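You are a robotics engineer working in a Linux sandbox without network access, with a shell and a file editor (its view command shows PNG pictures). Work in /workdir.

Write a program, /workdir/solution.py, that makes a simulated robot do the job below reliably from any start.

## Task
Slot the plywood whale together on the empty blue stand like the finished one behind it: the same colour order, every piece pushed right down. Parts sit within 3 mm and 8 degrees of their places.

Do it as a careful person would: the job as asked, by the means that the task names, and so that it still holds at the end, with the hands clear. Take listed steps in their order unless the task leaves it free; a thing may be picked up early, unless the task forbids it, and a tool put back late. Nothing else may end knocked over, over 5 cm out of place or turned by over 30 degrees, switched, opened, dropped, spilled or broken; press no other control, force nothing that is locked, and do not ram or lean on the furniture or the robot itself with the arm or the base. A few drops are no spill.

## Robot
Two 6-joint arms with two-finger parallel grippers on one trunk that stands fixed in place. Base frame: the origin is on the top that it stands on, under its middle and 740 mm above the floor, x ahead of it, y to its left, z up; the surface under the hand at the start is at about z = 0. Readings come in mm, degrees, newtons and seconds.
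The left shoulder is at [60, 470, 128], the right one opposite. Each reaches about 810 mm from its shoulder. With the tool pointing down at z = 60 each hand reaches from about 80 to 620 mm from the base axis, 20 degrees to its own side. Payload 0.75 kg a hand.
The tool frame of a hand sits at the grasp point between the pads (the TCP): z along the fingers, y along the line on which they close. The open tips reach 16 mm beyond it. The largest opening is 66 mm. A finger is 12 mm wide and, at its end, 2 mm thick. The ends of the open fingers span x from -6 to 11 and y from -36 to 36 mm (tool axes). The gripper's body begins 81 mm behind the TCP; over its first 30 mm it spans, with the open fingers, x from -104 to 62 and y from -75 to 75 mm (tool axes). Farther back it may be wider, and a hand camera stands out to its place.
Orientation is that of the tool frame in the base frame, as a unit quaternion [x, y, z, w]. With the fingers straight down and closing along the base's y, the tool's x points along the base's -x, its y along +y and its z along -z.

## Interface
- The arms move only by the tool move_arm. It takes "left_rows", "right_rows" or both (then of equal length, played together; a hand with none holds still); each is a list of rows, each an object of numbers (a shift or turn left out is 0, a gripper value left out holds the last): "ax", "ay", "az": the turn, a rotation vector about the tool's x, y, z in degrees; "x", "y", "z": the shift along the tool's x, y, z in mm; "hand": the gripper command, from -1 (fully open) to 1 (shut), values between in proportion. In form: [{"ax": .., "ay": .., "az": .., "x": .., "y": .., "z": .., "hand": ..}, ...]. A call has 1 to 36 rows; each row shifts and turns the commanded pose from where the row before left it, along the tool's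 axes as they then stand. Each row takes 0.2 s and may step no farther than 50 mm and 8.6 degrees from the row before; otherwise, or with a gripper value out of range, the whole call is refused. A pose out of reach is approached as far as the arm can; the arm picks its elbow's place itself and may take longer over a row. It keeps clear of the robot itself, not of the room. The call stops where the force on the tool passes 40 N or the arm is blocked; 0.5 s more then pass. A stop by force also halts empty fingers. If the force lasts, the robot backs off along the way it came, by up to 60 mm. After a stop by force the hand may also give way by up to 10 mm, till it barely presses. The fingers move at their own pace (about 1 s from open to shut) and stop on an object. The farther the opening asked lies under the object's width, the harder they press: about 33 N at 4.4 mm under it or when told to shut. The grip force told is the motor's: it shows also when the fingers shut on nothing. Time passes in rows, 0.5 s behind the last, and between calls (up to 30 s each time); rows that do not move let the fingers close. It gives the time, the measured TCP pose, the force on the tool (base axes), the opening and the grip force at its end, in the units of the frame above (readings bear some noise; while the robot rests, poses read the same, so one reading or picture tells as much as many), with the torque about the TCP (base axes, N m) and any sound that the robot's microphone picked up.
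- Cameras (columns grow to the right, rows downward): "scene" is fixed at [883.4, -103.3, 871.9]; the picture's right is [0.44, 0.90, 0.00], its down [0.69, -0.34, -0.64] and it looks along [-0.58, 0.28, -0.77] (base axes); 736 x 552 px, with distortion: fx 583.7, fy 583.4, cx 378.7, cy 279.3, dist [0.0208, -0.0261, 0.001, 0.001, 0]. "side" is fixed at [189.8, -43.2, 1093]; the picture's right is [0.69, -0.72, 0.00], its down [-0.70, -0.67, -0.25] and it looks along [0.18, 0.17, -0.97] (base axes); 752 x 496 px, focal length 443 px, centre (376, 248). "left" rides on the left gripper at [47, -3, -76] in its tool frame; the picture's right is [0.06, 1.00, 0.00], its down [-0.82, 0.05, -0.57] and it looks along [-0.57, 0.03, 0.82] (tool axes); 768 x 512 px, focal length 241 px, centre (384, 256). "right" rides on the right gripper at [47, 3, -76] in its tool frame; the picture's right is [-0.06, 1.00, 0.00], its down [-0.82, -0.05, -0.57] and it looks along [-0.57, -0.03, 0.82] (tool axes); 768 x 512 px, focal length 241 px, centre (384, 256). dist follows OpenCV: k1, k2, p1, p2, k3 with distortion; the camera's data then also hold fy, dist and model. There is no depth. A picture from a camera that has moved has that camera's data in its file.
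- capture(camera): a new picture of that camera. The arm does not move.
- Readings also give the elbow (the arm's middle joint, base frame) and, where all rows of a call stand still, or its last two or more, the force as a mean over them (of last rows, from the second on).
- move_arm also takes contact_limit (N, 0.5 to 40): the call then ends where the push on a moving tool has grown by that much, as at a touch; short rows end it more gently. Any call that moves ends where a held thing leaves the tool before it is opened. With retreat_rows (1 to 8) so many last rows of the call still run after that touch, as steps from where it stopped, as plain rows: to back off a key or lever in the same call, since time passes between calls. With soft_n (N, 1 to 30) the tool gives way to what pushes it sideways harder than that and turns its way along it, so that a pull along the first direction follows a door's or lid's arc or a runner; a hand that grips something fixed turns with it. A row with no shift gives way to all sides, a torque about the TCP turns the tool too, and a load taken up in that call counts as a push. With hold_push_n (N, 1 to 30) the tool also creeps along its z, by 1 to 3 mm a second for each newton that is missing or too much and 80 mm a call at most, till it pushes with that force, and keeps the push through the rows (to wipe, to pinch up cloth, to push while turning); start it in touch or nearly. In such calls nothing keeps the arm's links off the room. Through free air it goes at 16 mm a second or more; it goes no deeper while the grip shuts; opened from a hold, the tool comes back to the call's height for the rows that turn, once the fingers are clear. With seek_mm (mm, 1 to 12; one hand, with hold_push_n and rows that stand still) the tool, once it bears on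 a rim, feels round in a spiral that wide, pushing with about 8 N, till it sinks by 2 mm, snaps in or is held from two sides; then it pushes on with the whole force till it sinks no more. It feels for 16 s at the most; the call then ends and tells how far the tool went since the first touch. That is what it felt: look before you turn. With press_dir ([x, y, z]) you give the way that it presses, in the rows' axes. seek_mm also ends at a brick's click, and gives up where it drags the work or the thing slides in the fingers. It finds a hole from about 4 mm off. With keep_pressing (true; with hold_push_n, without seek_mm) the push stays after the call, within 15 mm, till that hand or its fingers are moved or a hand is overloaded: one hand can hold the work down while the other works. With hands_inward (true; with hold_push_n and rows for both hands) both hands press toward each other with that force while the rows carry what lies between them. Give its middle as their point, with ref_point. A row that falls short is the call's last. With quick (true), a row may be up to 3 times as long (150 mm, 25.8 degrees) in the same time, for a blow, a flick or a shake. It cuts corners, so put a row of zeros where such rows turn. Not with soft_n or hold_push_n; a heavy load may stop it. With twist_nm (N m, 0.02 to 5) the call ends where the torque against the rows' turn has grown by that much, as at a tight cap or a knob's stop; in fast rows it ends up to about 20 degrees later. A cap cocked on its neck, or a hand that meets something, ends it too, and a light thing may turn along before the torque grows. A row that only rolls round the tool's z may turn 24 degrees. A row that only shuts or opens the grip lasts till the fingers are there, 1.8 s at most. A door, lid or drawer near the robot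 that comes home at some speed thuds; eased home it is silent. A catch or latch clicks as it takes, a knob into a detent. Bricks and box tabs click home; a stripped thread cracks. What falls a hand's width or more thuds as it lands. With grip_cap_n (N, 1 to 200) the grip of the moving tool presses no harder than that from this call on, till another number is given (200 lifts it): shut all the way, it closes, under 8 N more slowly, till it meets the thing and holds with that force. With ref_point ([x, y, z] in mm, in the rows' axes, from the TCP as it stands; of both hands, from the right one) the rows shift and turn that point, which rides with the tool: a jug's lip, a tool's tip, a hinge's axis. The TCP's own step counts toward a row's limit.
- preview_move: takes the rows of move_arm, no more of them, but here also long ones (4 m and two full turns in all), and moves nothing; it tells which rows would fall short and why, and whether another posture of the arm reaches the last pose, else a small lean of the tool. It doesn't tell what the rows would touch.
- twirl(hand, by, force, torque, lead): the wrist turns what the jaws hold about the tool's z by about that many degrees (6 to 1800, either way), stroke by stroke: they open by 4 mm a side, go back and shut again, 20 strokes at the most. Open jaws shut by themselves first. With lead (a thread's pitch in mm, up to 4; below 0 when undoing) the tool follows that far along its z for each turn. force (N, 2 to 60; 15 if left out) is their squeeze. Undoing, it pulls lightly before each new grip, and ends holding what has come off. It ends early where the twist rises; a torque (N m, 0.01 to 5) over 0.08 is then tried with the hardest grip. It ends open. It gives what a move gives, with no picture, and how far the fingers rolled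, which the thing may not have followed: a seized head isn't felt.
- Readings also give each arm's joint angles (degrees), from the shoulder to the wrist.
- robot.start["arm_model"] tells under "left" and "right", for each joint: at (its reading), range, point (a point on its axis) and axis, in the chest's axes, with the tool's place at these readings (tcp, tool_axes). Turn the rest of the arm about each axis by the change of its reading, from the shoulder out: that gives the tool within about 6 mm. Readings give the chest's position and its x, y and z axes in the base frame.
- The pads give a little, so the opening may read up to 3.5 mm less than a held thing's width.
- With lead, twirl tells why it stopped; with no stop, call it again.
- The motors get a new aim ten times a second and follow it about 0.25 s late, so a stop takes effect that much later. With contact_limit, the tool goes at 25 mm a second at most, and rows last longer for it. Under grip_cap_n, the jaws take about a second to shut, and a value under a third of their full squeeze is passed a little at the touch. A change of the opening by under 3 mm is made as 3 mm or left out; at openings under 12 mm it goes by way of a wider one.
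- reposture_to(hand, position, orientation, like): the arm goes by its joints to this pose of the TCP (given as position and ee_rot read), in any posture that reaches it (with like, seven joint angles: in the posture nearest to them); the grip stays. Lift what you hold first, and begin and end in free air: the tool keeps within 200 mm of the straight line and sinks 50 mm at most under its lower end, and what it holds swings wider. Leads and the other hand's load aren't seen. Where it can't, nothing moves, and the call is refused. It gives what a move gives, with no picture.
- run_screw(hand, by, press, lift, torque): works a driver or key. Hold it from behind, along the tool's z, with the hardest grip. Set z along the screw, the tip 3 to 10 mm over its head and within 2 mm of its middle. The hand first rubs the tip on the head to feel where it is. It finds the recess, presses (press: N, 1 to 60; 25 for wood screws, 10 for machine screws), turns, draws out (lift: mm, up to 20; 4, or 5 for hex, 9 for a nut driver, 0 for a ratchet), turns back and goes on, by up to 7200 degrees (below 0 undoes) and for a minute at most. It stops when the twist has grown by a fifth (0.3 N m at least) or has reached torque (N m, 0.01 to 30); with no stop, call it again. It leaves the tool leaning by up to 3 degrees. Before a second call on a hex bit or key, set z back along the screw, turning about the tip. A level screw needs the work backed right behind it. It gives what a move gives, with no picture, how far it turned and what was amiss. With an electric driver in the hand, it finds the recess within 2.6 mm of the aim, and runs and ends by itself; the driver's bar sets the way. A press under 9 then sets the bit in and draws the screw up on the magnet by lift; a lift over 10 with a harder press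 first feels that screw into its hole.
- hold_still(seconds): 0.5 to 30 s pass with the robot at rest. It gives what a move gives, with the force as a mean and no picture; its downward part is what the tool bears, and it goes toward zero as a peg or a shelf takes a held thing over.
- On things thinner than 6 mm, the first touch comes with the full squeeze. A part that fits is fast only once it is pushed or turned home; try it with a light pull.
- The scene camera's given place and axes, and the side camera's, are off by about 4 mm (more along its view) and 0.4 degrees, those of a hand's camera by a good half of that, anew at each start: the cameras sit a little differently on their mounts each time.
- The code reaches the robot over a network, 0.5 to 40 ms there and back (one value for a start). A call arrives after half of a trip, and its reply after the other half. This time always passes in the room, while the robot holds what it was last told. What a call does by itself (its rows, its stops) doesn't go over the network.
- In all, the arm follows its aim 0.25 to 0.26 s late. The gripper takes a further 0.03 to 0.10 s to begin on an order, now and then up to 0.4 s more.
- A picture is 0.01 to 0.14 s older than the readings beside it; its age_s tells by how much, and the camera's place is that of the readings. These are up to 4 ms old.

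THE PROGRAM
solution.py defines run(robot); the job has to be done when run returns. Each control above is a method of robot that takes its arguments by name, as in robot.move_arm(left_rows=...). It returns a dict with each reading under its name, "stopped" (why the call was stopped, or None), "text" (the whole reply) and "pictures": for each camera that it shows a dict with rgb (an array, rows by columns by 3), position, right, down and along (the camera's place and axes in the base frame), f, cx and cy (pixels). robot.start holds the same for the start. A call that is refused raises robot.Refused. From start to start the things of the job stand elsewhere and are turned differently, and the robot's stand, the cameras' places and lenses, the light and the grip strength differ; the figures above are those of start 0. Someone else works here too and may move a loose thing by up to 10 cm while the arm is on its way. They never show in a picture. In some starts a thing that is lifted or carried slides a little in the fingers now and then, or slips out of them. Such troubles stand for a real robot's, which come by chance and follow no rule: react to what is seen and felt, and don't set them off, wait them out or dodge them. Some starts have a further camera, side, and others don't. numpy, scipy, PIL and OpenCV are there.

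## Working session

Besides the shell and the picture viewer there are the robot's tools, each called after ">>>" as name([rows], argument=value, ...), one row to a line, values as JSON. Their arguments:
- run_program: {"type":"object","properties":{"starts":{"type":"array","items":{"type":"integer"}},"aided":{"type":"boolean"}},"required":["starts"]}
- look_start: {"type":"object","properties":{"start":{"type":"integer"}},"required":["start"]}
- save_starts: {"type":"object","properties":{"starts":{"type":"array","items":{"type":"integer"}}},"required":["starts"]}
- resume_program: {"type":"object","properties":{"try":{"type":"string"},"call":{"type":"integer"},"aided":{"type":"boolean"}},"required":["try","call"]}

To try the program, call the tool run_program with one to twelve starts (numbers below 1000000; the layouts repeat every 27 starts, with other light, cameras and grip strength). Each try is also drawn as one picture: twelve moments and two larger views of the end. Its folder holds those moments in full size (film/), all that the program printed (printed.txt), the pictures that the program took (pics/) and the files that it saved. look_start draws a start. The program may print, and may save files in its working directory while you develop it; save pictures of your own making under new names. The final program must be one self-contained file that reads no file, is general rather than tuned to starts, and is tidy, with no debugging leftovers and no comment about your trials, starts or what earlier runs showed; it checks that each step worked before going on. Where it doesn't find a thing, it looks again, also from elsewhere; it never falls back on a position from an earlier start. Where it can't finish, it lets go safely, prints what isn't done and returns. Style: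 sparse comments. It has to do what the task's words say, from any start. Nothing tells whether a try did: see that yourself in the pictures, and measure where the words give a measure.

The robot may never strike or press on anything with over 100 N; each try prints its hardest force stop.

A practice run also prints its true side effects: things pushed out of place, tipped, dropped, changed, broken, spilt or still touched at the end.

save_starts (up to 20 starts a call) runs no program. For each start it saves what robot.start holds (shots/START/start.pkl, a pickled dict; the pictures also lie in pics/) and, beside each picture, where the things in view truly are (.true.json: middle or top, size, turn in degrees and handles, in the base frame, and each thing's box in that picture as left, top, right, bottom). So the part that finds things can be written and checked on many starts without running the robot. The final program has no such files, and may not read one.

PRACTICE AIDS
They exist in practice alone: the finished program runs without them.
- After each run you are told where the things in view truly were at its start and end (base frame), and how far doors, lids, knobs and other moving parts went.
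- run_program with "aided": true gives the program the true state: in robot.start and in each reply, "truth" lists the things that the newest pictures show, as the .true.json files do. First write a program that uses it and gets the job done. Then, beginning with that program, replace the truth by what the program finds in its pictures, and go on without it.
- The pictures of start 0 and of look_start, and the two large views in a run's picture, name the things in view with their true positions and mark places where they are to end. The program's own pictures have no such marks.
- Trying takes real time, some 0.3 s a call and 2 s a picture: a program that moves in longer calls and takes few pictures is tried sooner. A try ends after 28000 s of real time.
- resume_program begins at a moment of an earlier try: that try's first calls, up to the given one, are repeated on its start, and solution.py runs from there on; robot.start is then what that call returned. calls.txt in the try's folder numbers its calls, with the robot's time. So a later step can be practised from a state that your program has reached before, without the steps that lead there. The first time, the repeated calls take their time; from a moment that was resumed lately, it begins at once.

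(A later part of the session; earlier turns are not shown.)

>>> run_program(starts=[0,2,4,7,8,17,13,15,16,18,19,20], aided=true)

```text
start 0: the program ran to its end; ended at 859 s after 410 calls; force stops 0; side effects: none; picture: runs/024_start0/film.png
truly, at the start (base frame, mm): blue whale stand middle [260.0, 80.0, 12.0], turned 89.0 degrees; whale body middle [137.0, 146.0, 78.0], turned 71.0 degrees; red whale rib middle [351.0, -196.0, 61.0], turned 56.0 degrees; orange whale rib middle [292.0, 304.0, 60.0], turned 59.0 degrees; yellow whale rib middle [335.0, 376.0, 58.0], turned 59.0 degrees; green whale rib middle [304.0, -265.0, 54.0], turned 56.0 degrees; blue whale rib middle [270.0, 268.0, 48.0], turned 59.0 degrees; purple whale rib middle [375.0, -161.0, 43.0], turned 56.0 degrees; whale tail middle [327.0, -230.0, 43.0], turned 56.0 degrees; whale spout middle [313.0, 340.0, 43.0], turned 59.0 degrees; grooved block middle [339.0, -213.0, 11.0], turned 56.0 degrees; grooved block middle [302.0, 322.0, 11.0], turned 59.0 degrees; grooved rail middle [132.0, 131.0, 11.0], turned 71.0 degrees; finished whale model middle [52.0, -210.0, 92.0], turned 124.0 degrees
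truly, at the end (base frame, mm): blue whale stand middle [260.0, 80.0, 12.0], turned 89.0 degrees; whale body middle [260.0, 89.0, 78.0], turned 89.0 degrees; red whale rib middle [259.0, 14.0, 95.0], turned 89.0 degrees; orange whale rib middle [259.0, 41.0, 94.0], turned 89.0 degrees; yellow whale rib middle [260.0, 70.0, 92.0], turned 88.0 degrees; green whale rib middle [261.0, 97.0, 88.0], turned -92.0 degrees; blue whale rib middle [261.0, 125.0, 82.0], turned 89.0 degrees; purple whale rib middle [261.0, 153.0, 77.0], turned 89.0 degrees; whale tail middle [263.0, 209.0, 147.0], turned 89.0 degrees; whale spout middle [259.0, -16.0, 137.0], turned 89.0 degrees; grooved block middle [302.0, 322.0, 11.0], turned 59.0 degrees; grooved block middle [339.0, -214.0, 11.0], turned 56.0 degrees; finished whale model middle [52.0, -210.0, 92.0], turned 124.0 degrees; grooved rail middle [132.0, 131.0, 11.0], turned 71.0 degrees
the left arm was stopped: staged drop
the left arm was stopped: staged drop
The whale is finished.
real 1010 cpu 75 calls 410

start 2: the program ran to its end; ended at 1102 s after 498 calls; force stops 0; side effects: none; picture: runs/024_start2/film.png
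truly, at the start (base frame, mm): blue whale stand middle [153.0, 9.0, 12.0], turned -92.0 degrees; whale body middle [300.0, -23.0, 78.0], turned -80.0 degrees; red whale rib middle [165.0, 247.0, 61.0], turned -59.0 degrees; orange whale rib middle [206.0, -283.0, 60.0], turned -76.0 degrees; yellow whale rib middle [226.0, -365.0, 58.0], turned -76.0 degrees; green whale rib middle [121.0, 319.0, 54.0], turned -59.0 degrees; blue whale rib middle [196.0, -242.0, 48.0], turned -76.0 degrees; purple whale rib middle [186.0, 211.0, 43.0], turned -59.0 degrees; whale tail middle [143.0, 283.0, 43.0], turned -59.0 degrees; whale spout middle [216.0, -324.0, 43.0], turned -76.0 degrees; grooved rail middle [297.0, -7.0, 11.0], turned -80.0 degrees; grooved block middle [211.0, -304.0, 11.0], turned -76.0 degrees; finished whale model middle [391.0, 308.0, 92.0], turned -48.0 degrees; grooved block middle [154.0, 265.0, 11.0], turned -59.0 degrees
truly, at the end (base frame, mm): blue whale stand middle [152.0, 8.0, 12.0], turned -92.0 degrees; whale body middle [152.0, -1.0, 78.0], turned -92.0 degrees; red whale rib middle [155.0, 74.0, 95.0], turned -91.0 degrees; orange whale rib middle [154.0, 46.0, 94.0], turned 88.0 degrees; yellow whale rib middle [153.0, 18.0, 92.0], turned -93.0 degrees; green whale rib middle [151.0, -10.0, 88.0], turned -92.0 degrees; blue whale rib middle [150.0, -38.0, 82.0], turned 87.0 degrees; purple whale rib middle [150.0, -66.0, 77.0], turned -92.0 degrees; whale tail middle [147.0, -122.0, 147.0], turned -92.0 degrees; whale spout middle [156.0, 104.0, 137.0], turned -92.0 degrees; finished whale model middle [391.0, 308.0, 92.0], turned -48.0 degrees; grooved block middle [211.0, -304.0, 11.0], turned -76.0 degrees; grooved block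 middle [153.0, 266.0, 11.0], turned -59.0 degrees
the right arm was stopped: staged drop
the left arm was stopped: staged drop
The whale is finished.
real 1349 cpu 108 calls 498

start 4: the program ran to its end; ended at 1762 s after 724 calls; force stops 0; side effects: whale green on the floor; picture: runs/024_start4/film.png
truly, at the start (base frame, mm): blue whale stand middle [197.0, -16.0, 12.0], turned 91.0 degrees; whale body middle [96.0, 20.0, 78.0], turned 91.0 degrees; red whale rib middle [115.0, -235.0, 61.0], turned 78.0 degrees; orange whale rib middle [192.0, 233.0, 60.0], turned 84.0 degrees; yellow whale rib middle [201.0, 317.0, 58.0], turned 84.0 degrees; green whale rib middle [97.0, -317.0, 54.0], turned 78.0 degrees; blue whale rib middle [188.0, 192.0, 48.0], turned 84.0 degrees; purple whale rib middle [124.0, -194.0, 43.0], turned 78.0 degrees; whale tail middle [106.0, -276.0, 43.0], turned 78.0 degrees; whale spout middle [197.0, 275.0, 43.0], turned 84.0 degrees; grooved block middle [195.0, 254.0, 11.0], turned 84.0 degrees; grooved rail middle [97.0, 4.0, 11.0], turned 91.0 degrees; grooved block middle [111.0, -256.0, 11.0], turned 78.0 degrees
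truly, at the end (base frame, mm): blue whale stand middle [197.0, -17.0, 12.0], turned 91.0 degrees; whale body middle [197.0, -7.0, 78.0], turned 92.0 degrees; red whale rib middle [199.0, -83.0, 95.0], turned -89.0 degrees; orange whale rib middle [198.0, -55.0, 94.0], turned -90.0 degrees; yellow whale rib middle [198.0, -27.0, 92.0], turned 91.0 degrees; green whale rib middle [590.0, -253.0, -737.0], turned -41.0 degrees; blue whale rib middle [196.0, 29.0, 82.0], turned -90.0 degrees; purple whale rib middle [195.0, 57.0, 77.0], turned 90.0 degrees; whale tail middle [194.0, 113.0, 147.0], turned -88.0 degrees; whale spout middle [200.0, -113.0, 137.0], turned -90.0 degrees; grooved block middle [195.0, 255.0, 11.0], turned 84.0 degrees; grooved block middle [111.0, -256.0, 11.0], turned 78.0 degrees
the right arm was stopped: staged drop
can't find the green rib
the left arm was stopped: staged drop
the left arm was stopped: a row fell short
the left arm was stopped: a row fell short
the left arm was stopped: a row fell short
the left arm was stopped: a row fell short
the left arm was stopped: a row fell short
the left arm was stopped: a row fell short
the left arm was stopped: a row fell short
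the left arm was stopped: a row fell short
the left arm was stopped: a row fell short
the left arm was stopped: a row fell short
the left arm was stopped: a row fell short
the left arm was stopped: a row fell short
the left arm was stopped: a row fell short
the left arm was stopped: a row fell short
the left arm was stopped: a row fell short
the left arm was stopped: a row fell short
the orange rib isn't where it was
can't find the green rib
can't find the green rib
Not in place: green rib
real 1939 cpu 148 calls 724

start 7: the program ran to its end; ended at 1833 s after 747 calls; force stops 0; side effects: none; picture: runs/024_start7/film.png
truly, at the start (base frame, mm): blue whale stand middle [226.0, -68.0, 12.0], turned 81.0 degrees; whale body middle [106.0, -86.0, 78.0], turned 85.0 degrees; red whale rib middle [285.0, -288.0, 61.0], turned 123.0 degrees; orange whale rib middle [70.0, 222.0, 60.0], turned 61.0 degrees; yellow whale rib middle [111.0, 296.0, 58.0], turned 61.0 degrees; green whale rib middle [330.0, -359.0, 54.0], turned 123.0 degrees; blue whale rib middle [50.0, 185.0, 48.0], turned 61.0 degrees; purple whale rib middle [262.0, -253.0, 43.0], turned 123.0 degrees; whale tail middle [307.0, -323.0, 43.0], turned 123.0 degrees; whale spout middle [90.0, 259.0, 43.0], turned 61.0 degrees; grooved block middle [296.0, -306.0, 11.0], turned 123.0 degrees; grooved rail middle [105.0, -101.0, 11.0], turned 85.0 degrees; grooved block middle [80.0, 241.0, 11.0], turned 61.0 degrees
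truly, at the end (base frame, mm): blue whale stand middle [226.0, -67.0, 12.0], turned 81.0 degrees; whale body middle [227.0, -58.0, 78.0], turned 81.0 degrees; red whale rib middle [216.0, -132.0, 95.0], turned 81.0 degrees; orange whale rib middle [220.0, -105.0, 94.0], turned -99.0 degrees; yellow whale rib middle [224.0, -77.0, 92.0], turned -99.0 degrees; green whale rib middle [229.0, -50.0, 88.0], turned 81.0 degrees; blue whale rib middle [233.0, -22.0, 82.0], turned -99.0 degrees; purple whale rib middle [238.0, 6.0, 77.0], turned 81.0 degrees; whale tail middle [246.0, 61.0, 147.0], turned 81.0 degrees; whale spout middle [211.0, -162.0, 137.0], turned 80.0 degrees; grooved block middle [296.0, -307.0, 11.0], turned 123.0 degrees; grooved block middle [82.0, 243.0, 11.0], turned 61.0 degrees
the left arm was stopped: staged drop
the right arm was stopped: staged drop
The whale is finished.
real 2177 cpu 279 calls 747

start 8: the program ran to its end; ended at 1316 s after 539 calls; force stops 0; side effects: whale yellow on the floor; picture: runs/024_start8/film.png
truly, at the start (base frame, mm): blue whale stand middle [220.0, 101.0, 12.0], turned 85.0 degrees; whale body middle [97.0, 141.0, 78.0], turned 96.0 degrees; red whale rib middle [173.0, -239.0, 61.0], turned 68.0 degrees; orange whale rib middle [263.0, 329.0, 60.0], turned 90.0 degrees; yellow whale rib middle [264.0, 413.0, 58.0], turned 90.0 degrees; green whale rib middle [142.0, -317.0, 54.0], turned 68.0 degrees; blue whale rib middle [263.0, 287.0, 48.0], turned 90.0 degrees; purple whale rib middle [188.0, -200.0, 43.0], turned 68.0 degrees; whale tail middle [157.0, -278.0, 43.0], turned 68.0 degrees; whale spout middle [263.0, 371.0, 43.0], turned 90.0 degrees; grooved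 block middle [263.0, 350.0, 11.0], turned 90.0 degrees; grooved rail middle [99.0, 126.0, 11.0], turned 96.0 degrees; grooved block middle [165.0, -259.0, 11.0], turned 68.0 degrees
truly, at the end (base frame, mm): blue whale stand middle [220.0, 100.0, 12.0], turned 85.0 degrees; whale body middle [221.0, 110.0, 78.0], turned 85.0 degrees; red whale rib middle [214.0, 34.0, 95.0], turned 85.0 degrees; orange whale rib middle [217.0, 62.0, 94.0], turned 85.0 degrees; yellow whale rib middle [1216.0, 968.0, -713.0], turned 136.0 degrees; green whale rib middle [221.0, 118.0, 88.0], turned 86.0 degrees; blue whale rib middle [224.0, 146.0, 82.0], turned -95.0 degrees; purple whale rib middle [226.0, 174.0, 77.0], turned 81.0 degrees; whale tail middle [231.0, 229.0, 147.0], turned 85.0 degrees; whale spout middle [212.0, 4.0, 137.0], turned 85.0 degrees; grooved block middle [263.0, 350.0, 11.0], turned 90.0 degrees; grooved block middle [165.0, -259.0, 11.0], turned 68.0 degrees
the left arm was stopped: staged drop
the left arm was stopped: staged drop
can't find the yellow rib
can't find the yellow rib
can't find the yellow rib
Not in place: yellow rib
real 1494 cpu 119 calls 539

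start 17: the program ran to its end; ended at 1162 s after 530 calls; force stops 0; side effects: none; picture: runs/024_start17/film.png
truly, at the start (base frame, mm): blue whale stand middle [227.0, -23.0, 12.0], turned 107.0 degrees; whale body middle [97.0, 71.0, 78.0], turned 89.0 degrees; red whale rib middle [289.0, -296.0, 61.0], turned 109.0 degrees; orange whale rib middle [221.0, 254.0, 60.0], turned 96.0 degrees; yellow whale rib middle [212.0, 338.0, 58.0], turned 96.0 degrees; green whale rib middle [316.0, -375.0, 54.0], turned 109.0 degrees; blue whale rib middle [225.0, 212.0, 48.0], turned 96.0 degrees; purple whale rib middle [275.0, -256.0, 43.0], turned 109.0 degrees; whale tail middle [303.0, -336.0, 43.0], turned 109.0 degrees; whale spout middle [216.0, 296.0, 43.0], turned 96.0 degrees; grooved block middle [296.0, -316.0, 11.0], turned 109.0 degrees; grooved block middle [218.0, 275.0, 11.0], turned 96.0 degrees; grooved rail middle [97.0, 56.0, 11.0], turned 89.0 degrees; finished whale model middle [-77.0, -219.0, 92.0], turned 118.0 degrees
truly, at the end (base frame, mm): blue whale stand middle [241.0, -54.0, 12.0], turned 104.0 degrees; whale body middle [239.0, -46.0, 78.0], turned 104.0 degrees; red whale rib middle [257.0, -119.0, 95.0], turned 103.0 degrees; orange whale rib middle [250.0, -92.0, 94.0], turned -77.0 degrees; yellow whale rib middle [244.0, -64.0, 92.0], turned -76.0 degrees; green whale rib middle [237.0, -37.0, 88.0], turned 104.0 degrees; blue whale rib middle [230.0, -10.0, 82.0], turned -76.0 degrees; purple whale rib middle [224.0, 17.0, 77.0], turned 104.0 degrees; whale tail middle [210.0, 72.0, 147.0], turned 104.0 degrees; whale spout middle [264.0, -148.0, 137.0], turned 104.0 degrees; grooved block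 middle [296.0, -316.0, 11.0], turned 109.0 degrees; grooved block middle [218.0, 275.0, 11.0], turned 96.0 degrees
the left arm was stopped: staged drop
the orange rib isn't in the fingers
the left arm didn't get there
the stand has moved
the left arm was stopped: staged drop
The whale is finished.
real 1400 cpu 103 calls 530

start 13: the program ran to its end; ended at 1249 s after 553 calls; force stops 0; side effects: none; picture: runs/024_start13/film.png
truly, at the start (base frame, mm): blue whale stand middle [156.0, -40.0, 12.0], turned -86.0 degrees; whale body middle [290.0, 1.0, 78.0], turned -71.0 degrees; red whale rib middle [80.0, 190.0, 61.0], turned -110.0 degrees; orange whale rib middle [51.0, -246.0, 60.0], turned -94.0 degrees; yellow whale rib middle [45.0, -330.0, 58.0], turned -94.0 degrees; green whale rib middle [109.0, 269.0, 54.0], turned -110.0 degrees; blue whale rib middle [54.0, -204.0, 48.0], turned -94.0 degrees; purple whale rib middle [66.0, 151.0, 43.0], turned -110.0 degrees; whale tail middle [94.0, 230.0, 43.0], turned -110.0 degrees; whale spout middle [48.0, -288.0, 43.0], turned -94.0 degrees; grooved rail middle [285.0, 16.0, 11.0], turned -71.0 degrees; grooved block middle [87.0, 210.0, 11.0], turned -110.0 degrees; grooved block middle [49.0, -267.0, 11.0], turned -94.0 degrees; finished whale model middle [422.0, 321.0, 92.0], turned -48.0 degrees
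truly, at the end (base frame, mm): blue whale stand middle [157.0, -39.0, 12.0], turned -86.0 degrees; whale body middle [157.0, -48.0, 78.0], turned -86.0 degrees; red whale rib middle [152.0, 27.0, 95.0], turned -86.0 degrees; orange whale rib middle [154.0, -1.0, 94.0], turned 94.0 degrees; yellow whale rib middle [156.0, -29.0, 92.0], turned -86.0 degrees; green whale rib middle [158.0, -57.0, 88.0], turned -86.0 degrees; blue whale rib middle [160.0, -84.0, 82.0], turned -86.0 degrees; purple whale rib middle [162.0, -112.0, 77.0], turned 94.0 degrees; whale tail middle [166.0, -168.0, 147.0], turned 94.0 degrees; whale spout middle [150.0, 57.0, 137.0], turned 94.0 degrees; finished whale model middle [422.0, 321.0, 92.0], turned -48.0 degrees; grooved block middle [49.0, -269.0, 11.0], turned -94.0 degrees; grooved block middle [87.0, 210.0, 11.0], turned -110.0 degrees
the left arm was stopped: staged drop
the left arm was stopped: staged drop
The whale is finished.
real 1498 cpu 149 calls 553

start 15: the program ran to its end; ended at 1079 s after 499 calls; force stops 0; side effects: none; picture: runs/024_start15/film.png
truly, at the start (base frame, mm): blue whale stand middle [277.0, -103.0, 12.0], turned 88.0 degrees; whale body middle [148.0, -96.0, 78.0], turned 96.0 degrees; red whale rib middle [360.0, -354.0, 61.0], turned 102.0 degrees; orange whale rib middle [271.0, 112.0, 60.0], turned 80.0 degrees; yellow whale rib middle [285.0, 195.0, 58.0], turned 80.0 degrees; green whale rib middle [378.0, -436.0, 54.0], turned 102.0 degrees; blue whale rib middle [264.0, 70.0, 48.0], turned 80.0 degrees; purple whale rib middle [350.0, -313.0, 43.0], turned 102.0 degrees; whale tail middle [369.0, -395.0, 43.0], turned 102.0 degrees; whale spout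 middle [278.0, 153.0, 43.0], turned 80.0 degrees; grooved block middle [364.0, -375.0, 11.0], turned 102.0 degrees; grooved block middle [274.0, 132.0, 11.0], turned 80.0 degrees
truly, at the end (base frame, mm): blue whale stand middle [278.0, -103.0, 12.0], turned 88.0 degrees; whale body middle [278.0, -93.0, 78.0], turned 88.0 degrees; red whale rib middle [275.0, -168.0, 95.0], turned 88.0 degrees; orange whale rib middle [277.0, -140.0, 94.0], turned -92.0 degrees; yellow whale rib middle [277.0, -112.0, 92.0], turned 88.0 degrees; green whale rib middle [278.0, -85.0, 88.0], turned 88.0 degrees; blue whale rib middle [279.0, -57.0, 82.0], turned 88.0 degrees; purple whale rib middle [279.0, -29.0, 77.0], turned 88.0 degrees; whale tail middle [281.0, 27.0, 147.0], turned 88.0 degrees; whale spout middle [275.0, -199.0, 137.0], turned 88.0 degrees; grooved block middle [364.0, -374.0, 11.0], turned 103.0 degrees; grooved block middle [274.0, 132.0, 11.0], turned 80.0 degrees; finished whale model middle [27.0, -223.0, 92.0], turned 87.0 degrees
the right arm was stopped: staged drop
the left arm was stopped: staged drop
The whale is finished.
real 1265 cpu 88 calls 499

start 16: the program ran to its end; ended at 1085 s after 489 calls; force stops 0; side effects: none; picture: runs/024_start16/film.png
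truly, at the start (base frame, mm): blue whale stand middle [240.0, 6.0, 12.0], turned -112.0 degrees; whale body middle [95.0, 132.0, 78.0], turned 95.0 degrees; red whale rib middle [113.0, -222.0, 61.0], turned 72.0 degrees; orange whale rib middle [294.0, 307.0, 60.0], turned 77.0 degrees; yellow whale rib middle [312.0, 389.0, 58.0], turned 77.0 degrees; green whale rib middle [88.0, -302.0, 54.0], turned 72.0 degrees; blue whale rib middle [285.0, 266.0, 48.0], turned 77.0 degrees; purple whale rib middle [126.0, -181.0, 43.0], turned 72.0 degrees; whale tail middle [100.0, -262.0, 43.0], turned 72.0 degrees; whale spout middle [303.0, 348.0, 43.0], turned 77.0 degrees; grooved block middle [299.0, 327.0, 11.0], turned 77.0 degrees; grooved block middle [107.0, -242.0, 11.0], turned 72.0 degrees; grooved rail middle [97.0, 116.0, 11.0], turned 95.0 degrees
truly, at the end (base frame, mm): blue whale stand middle [239.0, 7.0, 12.0], turned -113.0 degrees; whale body middle [235.0, -2.0, 78.0], turned -113.0 degrees; red whale rib middle [264.0, 67.0, 95.0], turned 68.0 degrees; orange whale rib middle [253.0, 41.0, 94.0], turned 67.0 degrees; yellow whale rib middle [242.0, 16.0, 92.0], turned 66.0 degrees; green whale rib middle [231.0, -10.0, 88.0], turned 67.0 degrees; blue whale rib middle [221.0, -36.0, 82.0], turned 67.0 degrees; purple whale rib middle [210.0, -62.0, 77.0], turned 67.0 degrees; whale tail middle [189.0, -114.0, 147.0], turned -113.0 degrees; whale spout middle [275.0, 95.0, 137.0], turned 67.0 degrees; grooved block middle [298.0, 328.0, 11.0], turned 77.0 degrees; grooved block middle [106.0, -242.0, 11.0], turned 72.0 degrees
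the right arm was stopped: staged drop
the right arm was stopped: staged drop
The whale is finished.
real 1334 cpu 139 calls 489

start 18: the program ran to its end; ended at 1055 s after 484 calls; force stops 0; side effects: none; picture: runs/024_start18/film.png
truly, at the start (base frame, mm): blue whale stand middle [285.0, -110.0, 12.0], turned 65.0 degrees; whale body middle [150.0, -97.0, 78.0], turned 91.0 degrees; red whale rib middle [245.0, -404.0, 61.0], turned 119.0 degrees; orange whale rib middle [216.0, 147.0, 60.0], turned 77.0 degrees; yellow whale rib middle [235.0, 228.0, 58.0], turned 77.0 degrees; green whale rib middle [285.0, -477.0, 54.0], turned 119.0 degrees; blue whale rib middle [206.0, 106.0, 48.0], turned 77.0 degrees; purple whale rib middle [225.0, -367.0, 43.0], turned 119.0 degrees; whale tail middle [265.0, -440.0, 43.0], turned 119.0 degrees; whale spout middle [225.0, 187.0, 43.0], turned 77.0 degrees; grooved block middle [255.0, -422.0, 11.0], turned 119.0 degrees; grooved rail middle [151.0, -112.0, 11.0], turned 91.0 degrees; grooved block middle [221.0, 167.0, 11.0], turned 77.0 degrees
truly, at the end (base frame, mm): blue whale stand middle [285.0, -109.0, 12.0], turned 65.0 degrees; whale body middle [289.0, -101.0, 78.0], turned 65.0 degrees; red whale rib middle [257.0, -169.0, 95.0], turned 65.0 degrees; orange whale rib middle [269.0, -143.0, 94.0], turned 65.0 degrees; yellow whale rib middle [281.0, -118.0, 92.0], turned 65.0 degrees; green whale rib middle [293.0, -93.0, 88.0], turned 65.0 degrees; blue whale rib middle [305.0, -68.0, 82.0], turned 63.0 degrees; purple whale rib middle [316.0, -42.0, 77.0], turned -116.0 degrees; whale tail middle [340.0, 8.0, 147.0], turned -115.0 degrees; whale spout middle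 [245.0, -196.0, 137.0], turned 65.0 degrees; grooved block middle [255.0, -421.0, 11.0], turned 118.0 degrees; grooved block middle [221.0, 168.0, 11.0], turned 77.0 degrees; finished whale model middle [-32.0, -237.0, 92.0], turned 125.0 degrees; grooved rail middle [151.0, -112.0, 11.0], turned 91.0 degrees
the right arm was stopped: staged drop
the right arm was stopped: staged drop
The whale is finished.
real 1302 cpu 133 calls 484

start 19: the program ran to its end; ended at 1222 s after 534 calls; force stops 0; side effects: none; picture: runs/024_start19/film.png
truly, at the start (base frame, mm): blue whale stand middle [135.0, -2.0, 12.0], turned -88.0 degrees; whale body middle [275.0, -73.0, 78.0], turned -71.0 degrees; red whale rib middle [193.0, 230.0, 61.0], turned -113.0 degrees; orange whale rib middle [56.0, -216.0, 60.0], turned -104.0 degrees; yellow whale rib middle [37.0, -297.0, 58.0], turned -104.0 degrees; green whale rib middle [226.0, 307.0, 54.0], turned -113.0 degrees; blue whale rib middle [66.0, -175.0, 48.0], turned -104.0 degrees; purple whale rib middle [177.0, 191.0, 43.0], turned -113.0 degrees; whale tail middle [210.0, 268.0, 43.0], turned -113.0 degrees; whale spout middle [47.0, -256.0, 43.0], turned -104.0 degrees; grooved rail middle [270.0, -58.0, 11.0], turned -71.0 degrees; grooved block middle [202.0, 249.0, 11.0], turned -113.0 degrees; finished whale model middle [429.0, 337.0, 92.0], turned -67.0 degrees; grooved block middle [51.0, -236.0, 11.0], turned -104.0 degrees
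truly, at the end (base frame, mm): blue whale stand middle [109.0, 56.0, 12.0], turned -88.0 degrees; whale body middle [109.0, 47.0, 78.0], turned -88.0 degrees; red whale rib middle [107.0, 122.0, 95.0], turned 92.0 degrees; orange whale rib middle [108.0, 94.0, 94.0], turned -88.0 degrees; yellow whale rib middle [109.0, 67.0, 92.0], turned 91.0 degrees; green whale rib middle [110.0, 39.0, 88.0], turned 92.0 degrees; blue whale rib middle [111.0, 11.0, 82.0], turned 92.0 degrees; purple whale rib middle [111.0, -17.0, 77.0], turned -88.0 degrees; whale tail middle [113.0, -73.0, 147.0], turned 92.0 degrees; whale spout middle [106.0, 152.0, 137.0], turned 92.0 degrees; finished whale model middle [429.0, 337.0, 92.0], turned -67.0 degrees; grooved block middle [202.0, 249.0, 11.0], turned -113.0 degrees; grooved block middle [51.0, -237.0, 11.0], turned -104.0 degrees
the stand has moved
the stand has moved
the left arm was stopped: staged drop
the right arm was stopped: staged drop
The whale is finished.
real 1495 cpu 110 calls 534

start 20: the program ran to its end; ended at 1217 s after 503 calls; force stops 0; side effects: whale red on the floor; picture: runs/024_start20/film.png
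truly, at the start (base frame, mm): blue whale stand middle [291.0, -128.0, 12.0], turned 105.0 degrees; whale body middle [133.0, -170.0, 78.0], turned 91.0 degrees; red whale rib middle [367.0, -367.0, 61.0], turned 125.0 degrees; orange whale rib middle [297.0, 183.0, 60.0], turned 115.0 degrees; yellow whale rib middle [262.0, 259.0, 58.0], turned 115.0 degrees; green whale rib middle [415.0, -436.0, 54.0], turned 125.0 degrees; blue whale rib middle [315.0, 145.0, 48.0], turned 115.0 degrees; purple whale rib middle [343.0, -333.0, 43.0], turned 125.0 degrees; whale tail middle [391.0, -401.0, 43.0], turned 125.0 degrees; whale spout middle [280.0, 221.0, 43.0], turned 115.0 degrees; grooved block middle [288.0, 202.0, 11.0], turned 115.0 degrees; grooved rail middle [133.0, -185.0, 11.0], turned 91.0 degrees; grooved block middle [379.0, -384.0, 11.0], turned 125.0 degrees; finished whale model middle [-91.0, -218.0, 92.0], turned 119.0 degrees
truly, at the end (base frame, mm): blue whale stand middle [292.0, -127.0, 12.0], turned 105.0 degrees; whale body middle [289.0, -118.0, 78.0], turned 105.0 degrees; red whale rib middle [1708.0, 166.0, -711.0], turned 107.0 degrees; orange whale rib middle [302.0, -164.0, 94.0], turned 105.0 degrees; yellow whale rib middle [294.0, -137.0, 92.0], turned -74.0 degrees; green whale rib middle [287.0, -110.0, 88.0], turned -75.0 degrees; blue whale rib middle [279.0, -83.0, 82.0], turned 105.0 degrees; purple whale rib middle [272.0, -56.0, 77.0], turned -75.0 degrees; whale tail middle [257.0, -2.0, 147.0], turned 105.0 degrees; whale spout middle [317.0, -220.0, 137.0], turned -75.0 degrees; grooved block middle [379.0, -384.0, 11.0], turned 125.0 degrees; grooved block middle [288.0, 203.0, 11.0], turned 115.0 degrees;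 grooved rail middle [133.0, -185.0, 11.0], turned 91.0 degrees
the right arm was stopped: staged drop
the right arm was stopped: staged drop
can't find the red rib
can't find the red rib
can't find the red rib
Not in place: red rib
real 1379 cpu 115 calls 503
```

```bash
cd /workdir; ls; wc -l src/*.py; ls runs 2>/dev/null | tail -30
```

```text
__pycache__
dev
pics
runs
shots
solution.py
src
start0
   55 src/a_geom.py
  112 src/b_shape.py
   65 src/c_kit.py
  405 src/d_vision.py
  351 src/e_arm.py
  119 src/f_plan.py
  179 src/g_cell.py
  275 src/h_survey.py
  375 src/i_job.py
 1936 total
021_start5005
021_start6006
021_start7007
021_start8008
021_start9009
022_start0
022_start1
022_start11
022_start12
022_start14
022_start17
022_start2
022_start4
022_start5
022_start7
022_start8
022_start9
023_start3
024_start0
024_start13
024_start15
024_start16
024_start17
024_start18
024_start19
024_start2
024_start20
024_start4
024_start7
024_start8
```

```bash
cd /workdir; cat src/a_*.py src/b_*.py src/c_*.py
```

```text
import functools
import itertools
from collections import namedtuple

import cv2
import numpy as np
from scipy import ndimage
from scipy.optimize import linear_sum_assignment
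from scipy.spatial.distance import cdist
from scipy.spatial.transform import Rotation


# ---------------------------------------------------------------- frames

def frame(p=(0, 0, 0), R=np.eye(3)):
    T = np.eye(4)
    T[:3, :3], T[:3, 3] = R, p
    return T


def shift(x=0.0, y=0.0, z=0.0):
    return frame((x, y, z))


def turn(axis, degrees):
    return frame(R=Rotation.from_euler(axis, degrees, degrees=True).as_matrix())


def inv(T):
    return frame(-T[:3, :3].T @ T[:3, 3], T[:3, :3].T)


def apply(T, points):
    return np.asarray(points, float) @ T[:3, :3].T + T[:3, 3]


def from_vec(v):
    """Six numbers (a shift in mm, a rotation vector in degrees) as a frame."""
    return frame(v[:3], Rotation.from_rotvec(v[3:], degrees=True).as_matrix())


def to_vec(T):
    return np.r_[T[:3, 3], Rotation.from_matrix(T[:3, :3]).as_rotvec(degrees=True)]


def heading(T):
    return np.degrees(np.arctan2(T[1, 0], T[0, 0]))


def on_table(x, y, yaw):
    return shift(x, y) @ turn("z", yaw)


def unit(v):
    return v / np.maximum(np.linalg.norm(v, axis=-1, keepdims=True), 1e-9)


# ---------------------------------------------------------------- shapes

class Shape:
    """An extruded outline: an upright plate (x, z) or a slab that lies flat (x, y)."""
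    CELL, RIM = 0.5, 12.0

    def __init__(self, outline, thick, upright=True, bevel=0.3):
        poly = np.array(outline, float)
        if cv2.contourArea(poly.astype(np.float32), oriented=True) < 0:
            poly = poly[::-1]
        self.poly, self.half, self.bevel, self.upright = poly, thick / 2, bevel, upright
        self.place = turn("x", 90) if upright else shift(z=thick / 2)
        sides = np.roll(poly, -1, 0) - poly
        self.side_normal = unit(sides[:, ::-1] * [1, -1])
        before = np.roll(sides, 1, 0)
        self.convex = before[:, 0] * sides[:, 1] - before[:, 1] * sides[:, 0] > 0
        ends = np.cumsum(np.linalg.norm(sides, axis=1))
        along = np.arange(0.6, ends[-1], 1.25)
        k = np.searchsorted(ends, along)
        self.rim = poly[k] + sides[k] - unit(sides[k]) * (ends[k] - along)[:, None]
        self.rim_normal = self.side_normal[k]
        self.low, self.high = poly.min(0), poly.max(0)
        self.middle = apply(self.place, np.r_[(self.low + self.high) / 2, 0])
        self.upside_down = shift(*self.middle) @ turn("y", 180) @ shift(*-self.middle)
        self.radius = np.linalg.norm(np.r_[self.high - self.low, thick]) / 2
        size = np.ceil((self.high - self.low + 2 * self.RIM) / self.CELL).astype(int)
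        mask = np.zeros(size[::-1], np.uint8)
        cv2.fillPoly(mask, [np.round(self.cells(poly) * 16).astype(np.int32)], 1, shift=4)
        self.field = (ndimage.distance_transform_edt(mask == 0) - ndimage.distance_transform_edt(mask)) * self.CELL
        pitch, margin = np.sqrt((mask.sum() * self.CELL ** 2) / 50).round(), 1.5 + 1.2 * self.half
        around = (self.rim + margin * self.rim_normal)[::int(pitch)]
        self.within = np.vstack([self.in_space(self.inner_points(pitch, 1.5), w) for w in ([0] if upright else [-self.half, self.half])])
        self.around = self.in_space((around[self.outside(around) > 0.8 * margin] / 2).round() * 2)

    def in_space(self, uv, w=0.0):
        return apply(self.place, np.c_[uv, np.full(len(uv), w)])

    def cells(self, uv):
        return (uv - self.low + self.RIM) / self.CELL

    def outside(self, uv):
        """Signed distance from the outline."""
        c = self.cells(uv)
        k = np.clip(np.round(c), 0, np.array(self.field.shape[::-1]) - 1).astype(int)
        return self.field[k[..., 1], k[..., 0]] + np.linalg.norm(np.maximum(abs(c - k) - 0.5, 0), axis=-1) * self.CELL

    def distance(self, points):
        p = apply(inv(self.place), points)
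        d = np.stack([self.outside(p[..., :2]), abs(p[..., 2]) - self.half], -1)
        return np.linalg.norm(np.maximum(d, 0), axis=-1) + np.minimum(d.max(-1), 0)

    def inner_points(self, pitch, margin):
        nx, ny = (self.high - self.low) // pitch / 2
        grid = np.mgrid[-nx:nx + 0.5, -ny:ny + 0.5].reshape(2, -1).T * pitch + (self.low + self.high) / 2
        return grid[self.outside(grid) < -margin]

    def balls(self, T):
        """Balls that fill a plate which lies at T."""
        spots = np.vstack([(self.rim - self.half * self.rim_normal)[::5], self.inner_points(14, 6)])
        return np.c_[apply(T, self.in_space(spots)), np.full(len(spots), self.half)]

    def contour(self, eye):
        """Points of the silhouette seen from eye, with the surface normals there."""
        eye = apply(inv(self.place), eye)
        facing = ((eye[:2] - self.rim) * self.rim_normal).sum(1) > 0
        points, tangents, outward = [], [], []
        for s in (-1, 1):
            k = facing != (s * eye[2] > self.half)
            n, one = self.rim_normal[k], np.ones((k.sum(), 1))
            points.append(np.hstack([self.rim[k] - self.bevel * n, one * s * (self.half - self.bevel)]))
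            tangents.append(np.hstack([n[:, ::-1] * [-1, 1], 0 * one]))
            outward.append(np.hstack([n, s * one]))
        facing = ((eye[:2] - self.poly) * self.side_normal).sum(1) > 0
        k = self.convex & (facing != np.roll(facing, 1))
        n, one = unit(self.side_normal + np.roll(self.side_normal, 1, 0))[k], np.ones((k.sum(), 1))
        for w in np.linspace(-1, 1, int(self.half * 1.4)) * (self.half - 1.2 - self.bevel):
            points.append(np.hstack([self.poly[k] - self.bevel * n, w * one]))
            tangents.append(one * [0, 0, 1])
            outward.append(np.hstack([n, 0 * one]))
        points, tangents, outward = map(np.vstack, (points, tangents, outward))
        normals = unit(np.cross(tangents, points - eye))
        normals *= np.sign((normals * outward).sum(1))[:, None]
        R = self.place[:3, :3]
        return apply(self.place, points + self.bevel * normals), normals @ R.T

    def hit(self, eye, points):
        """Where the rays from eye through the points first enter the shape (1: at the point)."""
        back = inv(self.place)
        eye = apply(back, eye)
        rays = apply(back, points) - eye
        with np.errstate(divide="ignore", invalid="ignore"):
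            a, b = (np.r_[self.low, -self.half] - eye) / rays, (np.r_[self.high, self.half] - eye) / rays
        t, end = np.maximum(np.minimum(a, b).max(1), 0), np.maximum(a, b).min(1)
        found = np.full(len(rays), np.inf)
        speed = np.linalg.norm(rays[:, :2], axis=1) + 1e-6
        live = np.flatnonzero(t <= end)
        for _ in range(40):
            if not len(live):
                break
            d = self.outside(eye[:2] + rays[live, :2] * t[live, None])
            found[live[d < 0]] = t[live[d < 0]]
            t[live] += np.maximum(d, 0.7) / speed[live]
            live = live[(d >= 0) & (t[live] <= end[live])]
        return found


def rounded_box(length, width, radius):
    arc = np.radians(np.linspace(0, 90, 5))
    corner = np.c_[length / 2 - radius + radius * np.cos(arc), width / 2 - radius + radius * np.sin(arc)]
    return np.vstack([corner, corner[::-1] * [-1, 1], -corner, corner[::-1] * [1, -1]])


# ---------------------------------------------------------------- the kit (mm)

PLY = 6.0
GROOVE_PITCH, LAST_GROOVE, ACROSS_BLOCK = 42.0, 63.0, shift(z=8) @ turn("z", -90)
STAND_TOP, TAB_DEPTH = 24.0, 16.0
IN_RAIL, ON_STAND = shift(z=8), shift(-6.6, 0, STAND_TOP - TAB_DEPTH)
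# from the head: place along the back, slot bottom, the back's height on the head's and on the tail's side
SLOTS = [(-89.1, 111.8, 126.7, 130.9), (-59.3, 85.9, 133.6, 133.9), (-31.4, 84.7, 132.9, 131.4), (-3.5, 82.7, 128.3, 125.5),
         (24.4, 78.7, 120.5, 116.8), (52.3, 72.6, 110.3, 105.7), (80.3, 67.6, 98.8, 95.5), (135.8, 121.4, 138.8, 136.8)]
RIB_SIZES = {"red": (58, 106), "orange": (57.6, 104.5), "yellow": (55.6, 99.3), "green": (52.7, 91.2), "blue": (48.6, 81), "purple": (43.9, 70)}
TABS = [(-69.2, -33.7), (46.9, 70.2)]


def back_slot(x, bottom, left, right):
    lip = min(left, right)
    side = np.array([(5.5, lip), (3.45, lip - 4.9), (3.45, bottom)])
    return [(x + 5.5, right + 0.01), *(side + [x, 0]), *(side[::-1] * [-1, 1] + [x, 0]), (x - 5.5, left + 0.01)]


def body_outline():
    line = [(-122.2, 75.8), (-120.1, 64.4), (-115.4, 54.3), (-108, 46.2), (-99, 41.8), (-85.5, 39.3)]
    for a, b in TABS:
        line += [(a, 38.4), (a, 1.2), (a + 1, 0.2), (b - 1, 0.2), (b, 1.2), (b, 38.8)]
    line += [(85.6, 41.2), (100.4, 44.5), (115.6, 50.3), (129.4, 58.7), (140.7, 70), (148.2, 84), (152.4, 99.6),
             (154.4, 114.3), (153.1, 126.3), (147.7, 134.2), *back_slot(*SLOTS[-1]), (122.8, 134.5), (119, 127.7),
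             (118.4, 117.4), (116.8, 106.9), (112, 100.4), (104.6, 95.8), (95.8, 94.5)]
    for slot in SLOTS[-2::-1]:
        line += back_slot(*slot)
    return line + [(-100.3, 123.6), (-110.3, 115.9), (-117.6, 105.3), (-121.7, 90.4)]


def slotted(half, depth):
    """A symmetric piece from the right half of its outline, with a slot up from its foot."""
    half = np.vstack([[(3.3, depth), (3.3, 5), (5.5, 0)], half])
    return np.vstack([half, half[half[:, 0] > 0][::-1] * [-1, 1]])


def arc(x, z, radius, first, last, count):
    angle = np.radians(np.linspace(first, last, count))
    return (radius * np.c_[np.cos(angle), np.sin(angle)] + [x, z]).round(2)


def rib_outline(width, height, power=2.62, cut=0.82):
    circle = arc(0, 0, 1000, -np.degrees(np.arcsin(cut ** (power / 2))), 90, 26) / 1000
    oval = np.sign(circle) * abs(circle) ** (2 / power)
    return slotted((oval + [0, cut]) * [width / 2, height / (1 + cut)], height / 2 - 1)


def in_slot(slot, depth):
    return shift(slot[0], 0, slot[1] - depth) @ turn("z", 90)


DEPTHS = [18.2, *(height / 2 - 1 for _, height in RIB_SIZES.values()), 18.2]
SPOUT = slotted([(14, 0), (15, 1), (15, 40.5), *arc(17, 50.5, 10, -85, 112, 12), (11, 59), *arc(0, 60, 11, 15, 90, 6)], DEPTHS[0])
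TAIL = slotted([(15.5, 0), (17.2, 3), (17, 16), (17.6, 27), (19, 31.8), (21.3, 35.5), (26.9, 40.6), (34, 45.5), (37.6, 49), (40.2, 53.1),
                (42.4, 57.5), (43.4, 62), (43.3, 65.3), (42.3, 68), (40, 69.9), (37.2, 70.8), (28.2, 70.9), (19.2, 69.2), (14.8, 67.5),
                (10.8, 65), (5, 59.3), (2.6, 57.2), (0, 56.5)], DEPTHS[-1])

BODY = Shape(body_outline(), PLY)
PIECES = [Shape(line, PLY) for line in [SPOUT, *(rib_outline(*size) for size in RIB_SIZES.values()), TAIL]]
STAND = Shape(rounded_box(220, 90, 6), STAND_TOP, False, 0.8)
RAIL = Shape(rounded_box(200, 56, 4), 22, False, 2)
BLOCK = Shape(rounded_box(176, 84, 4), 22, False, 2)
```

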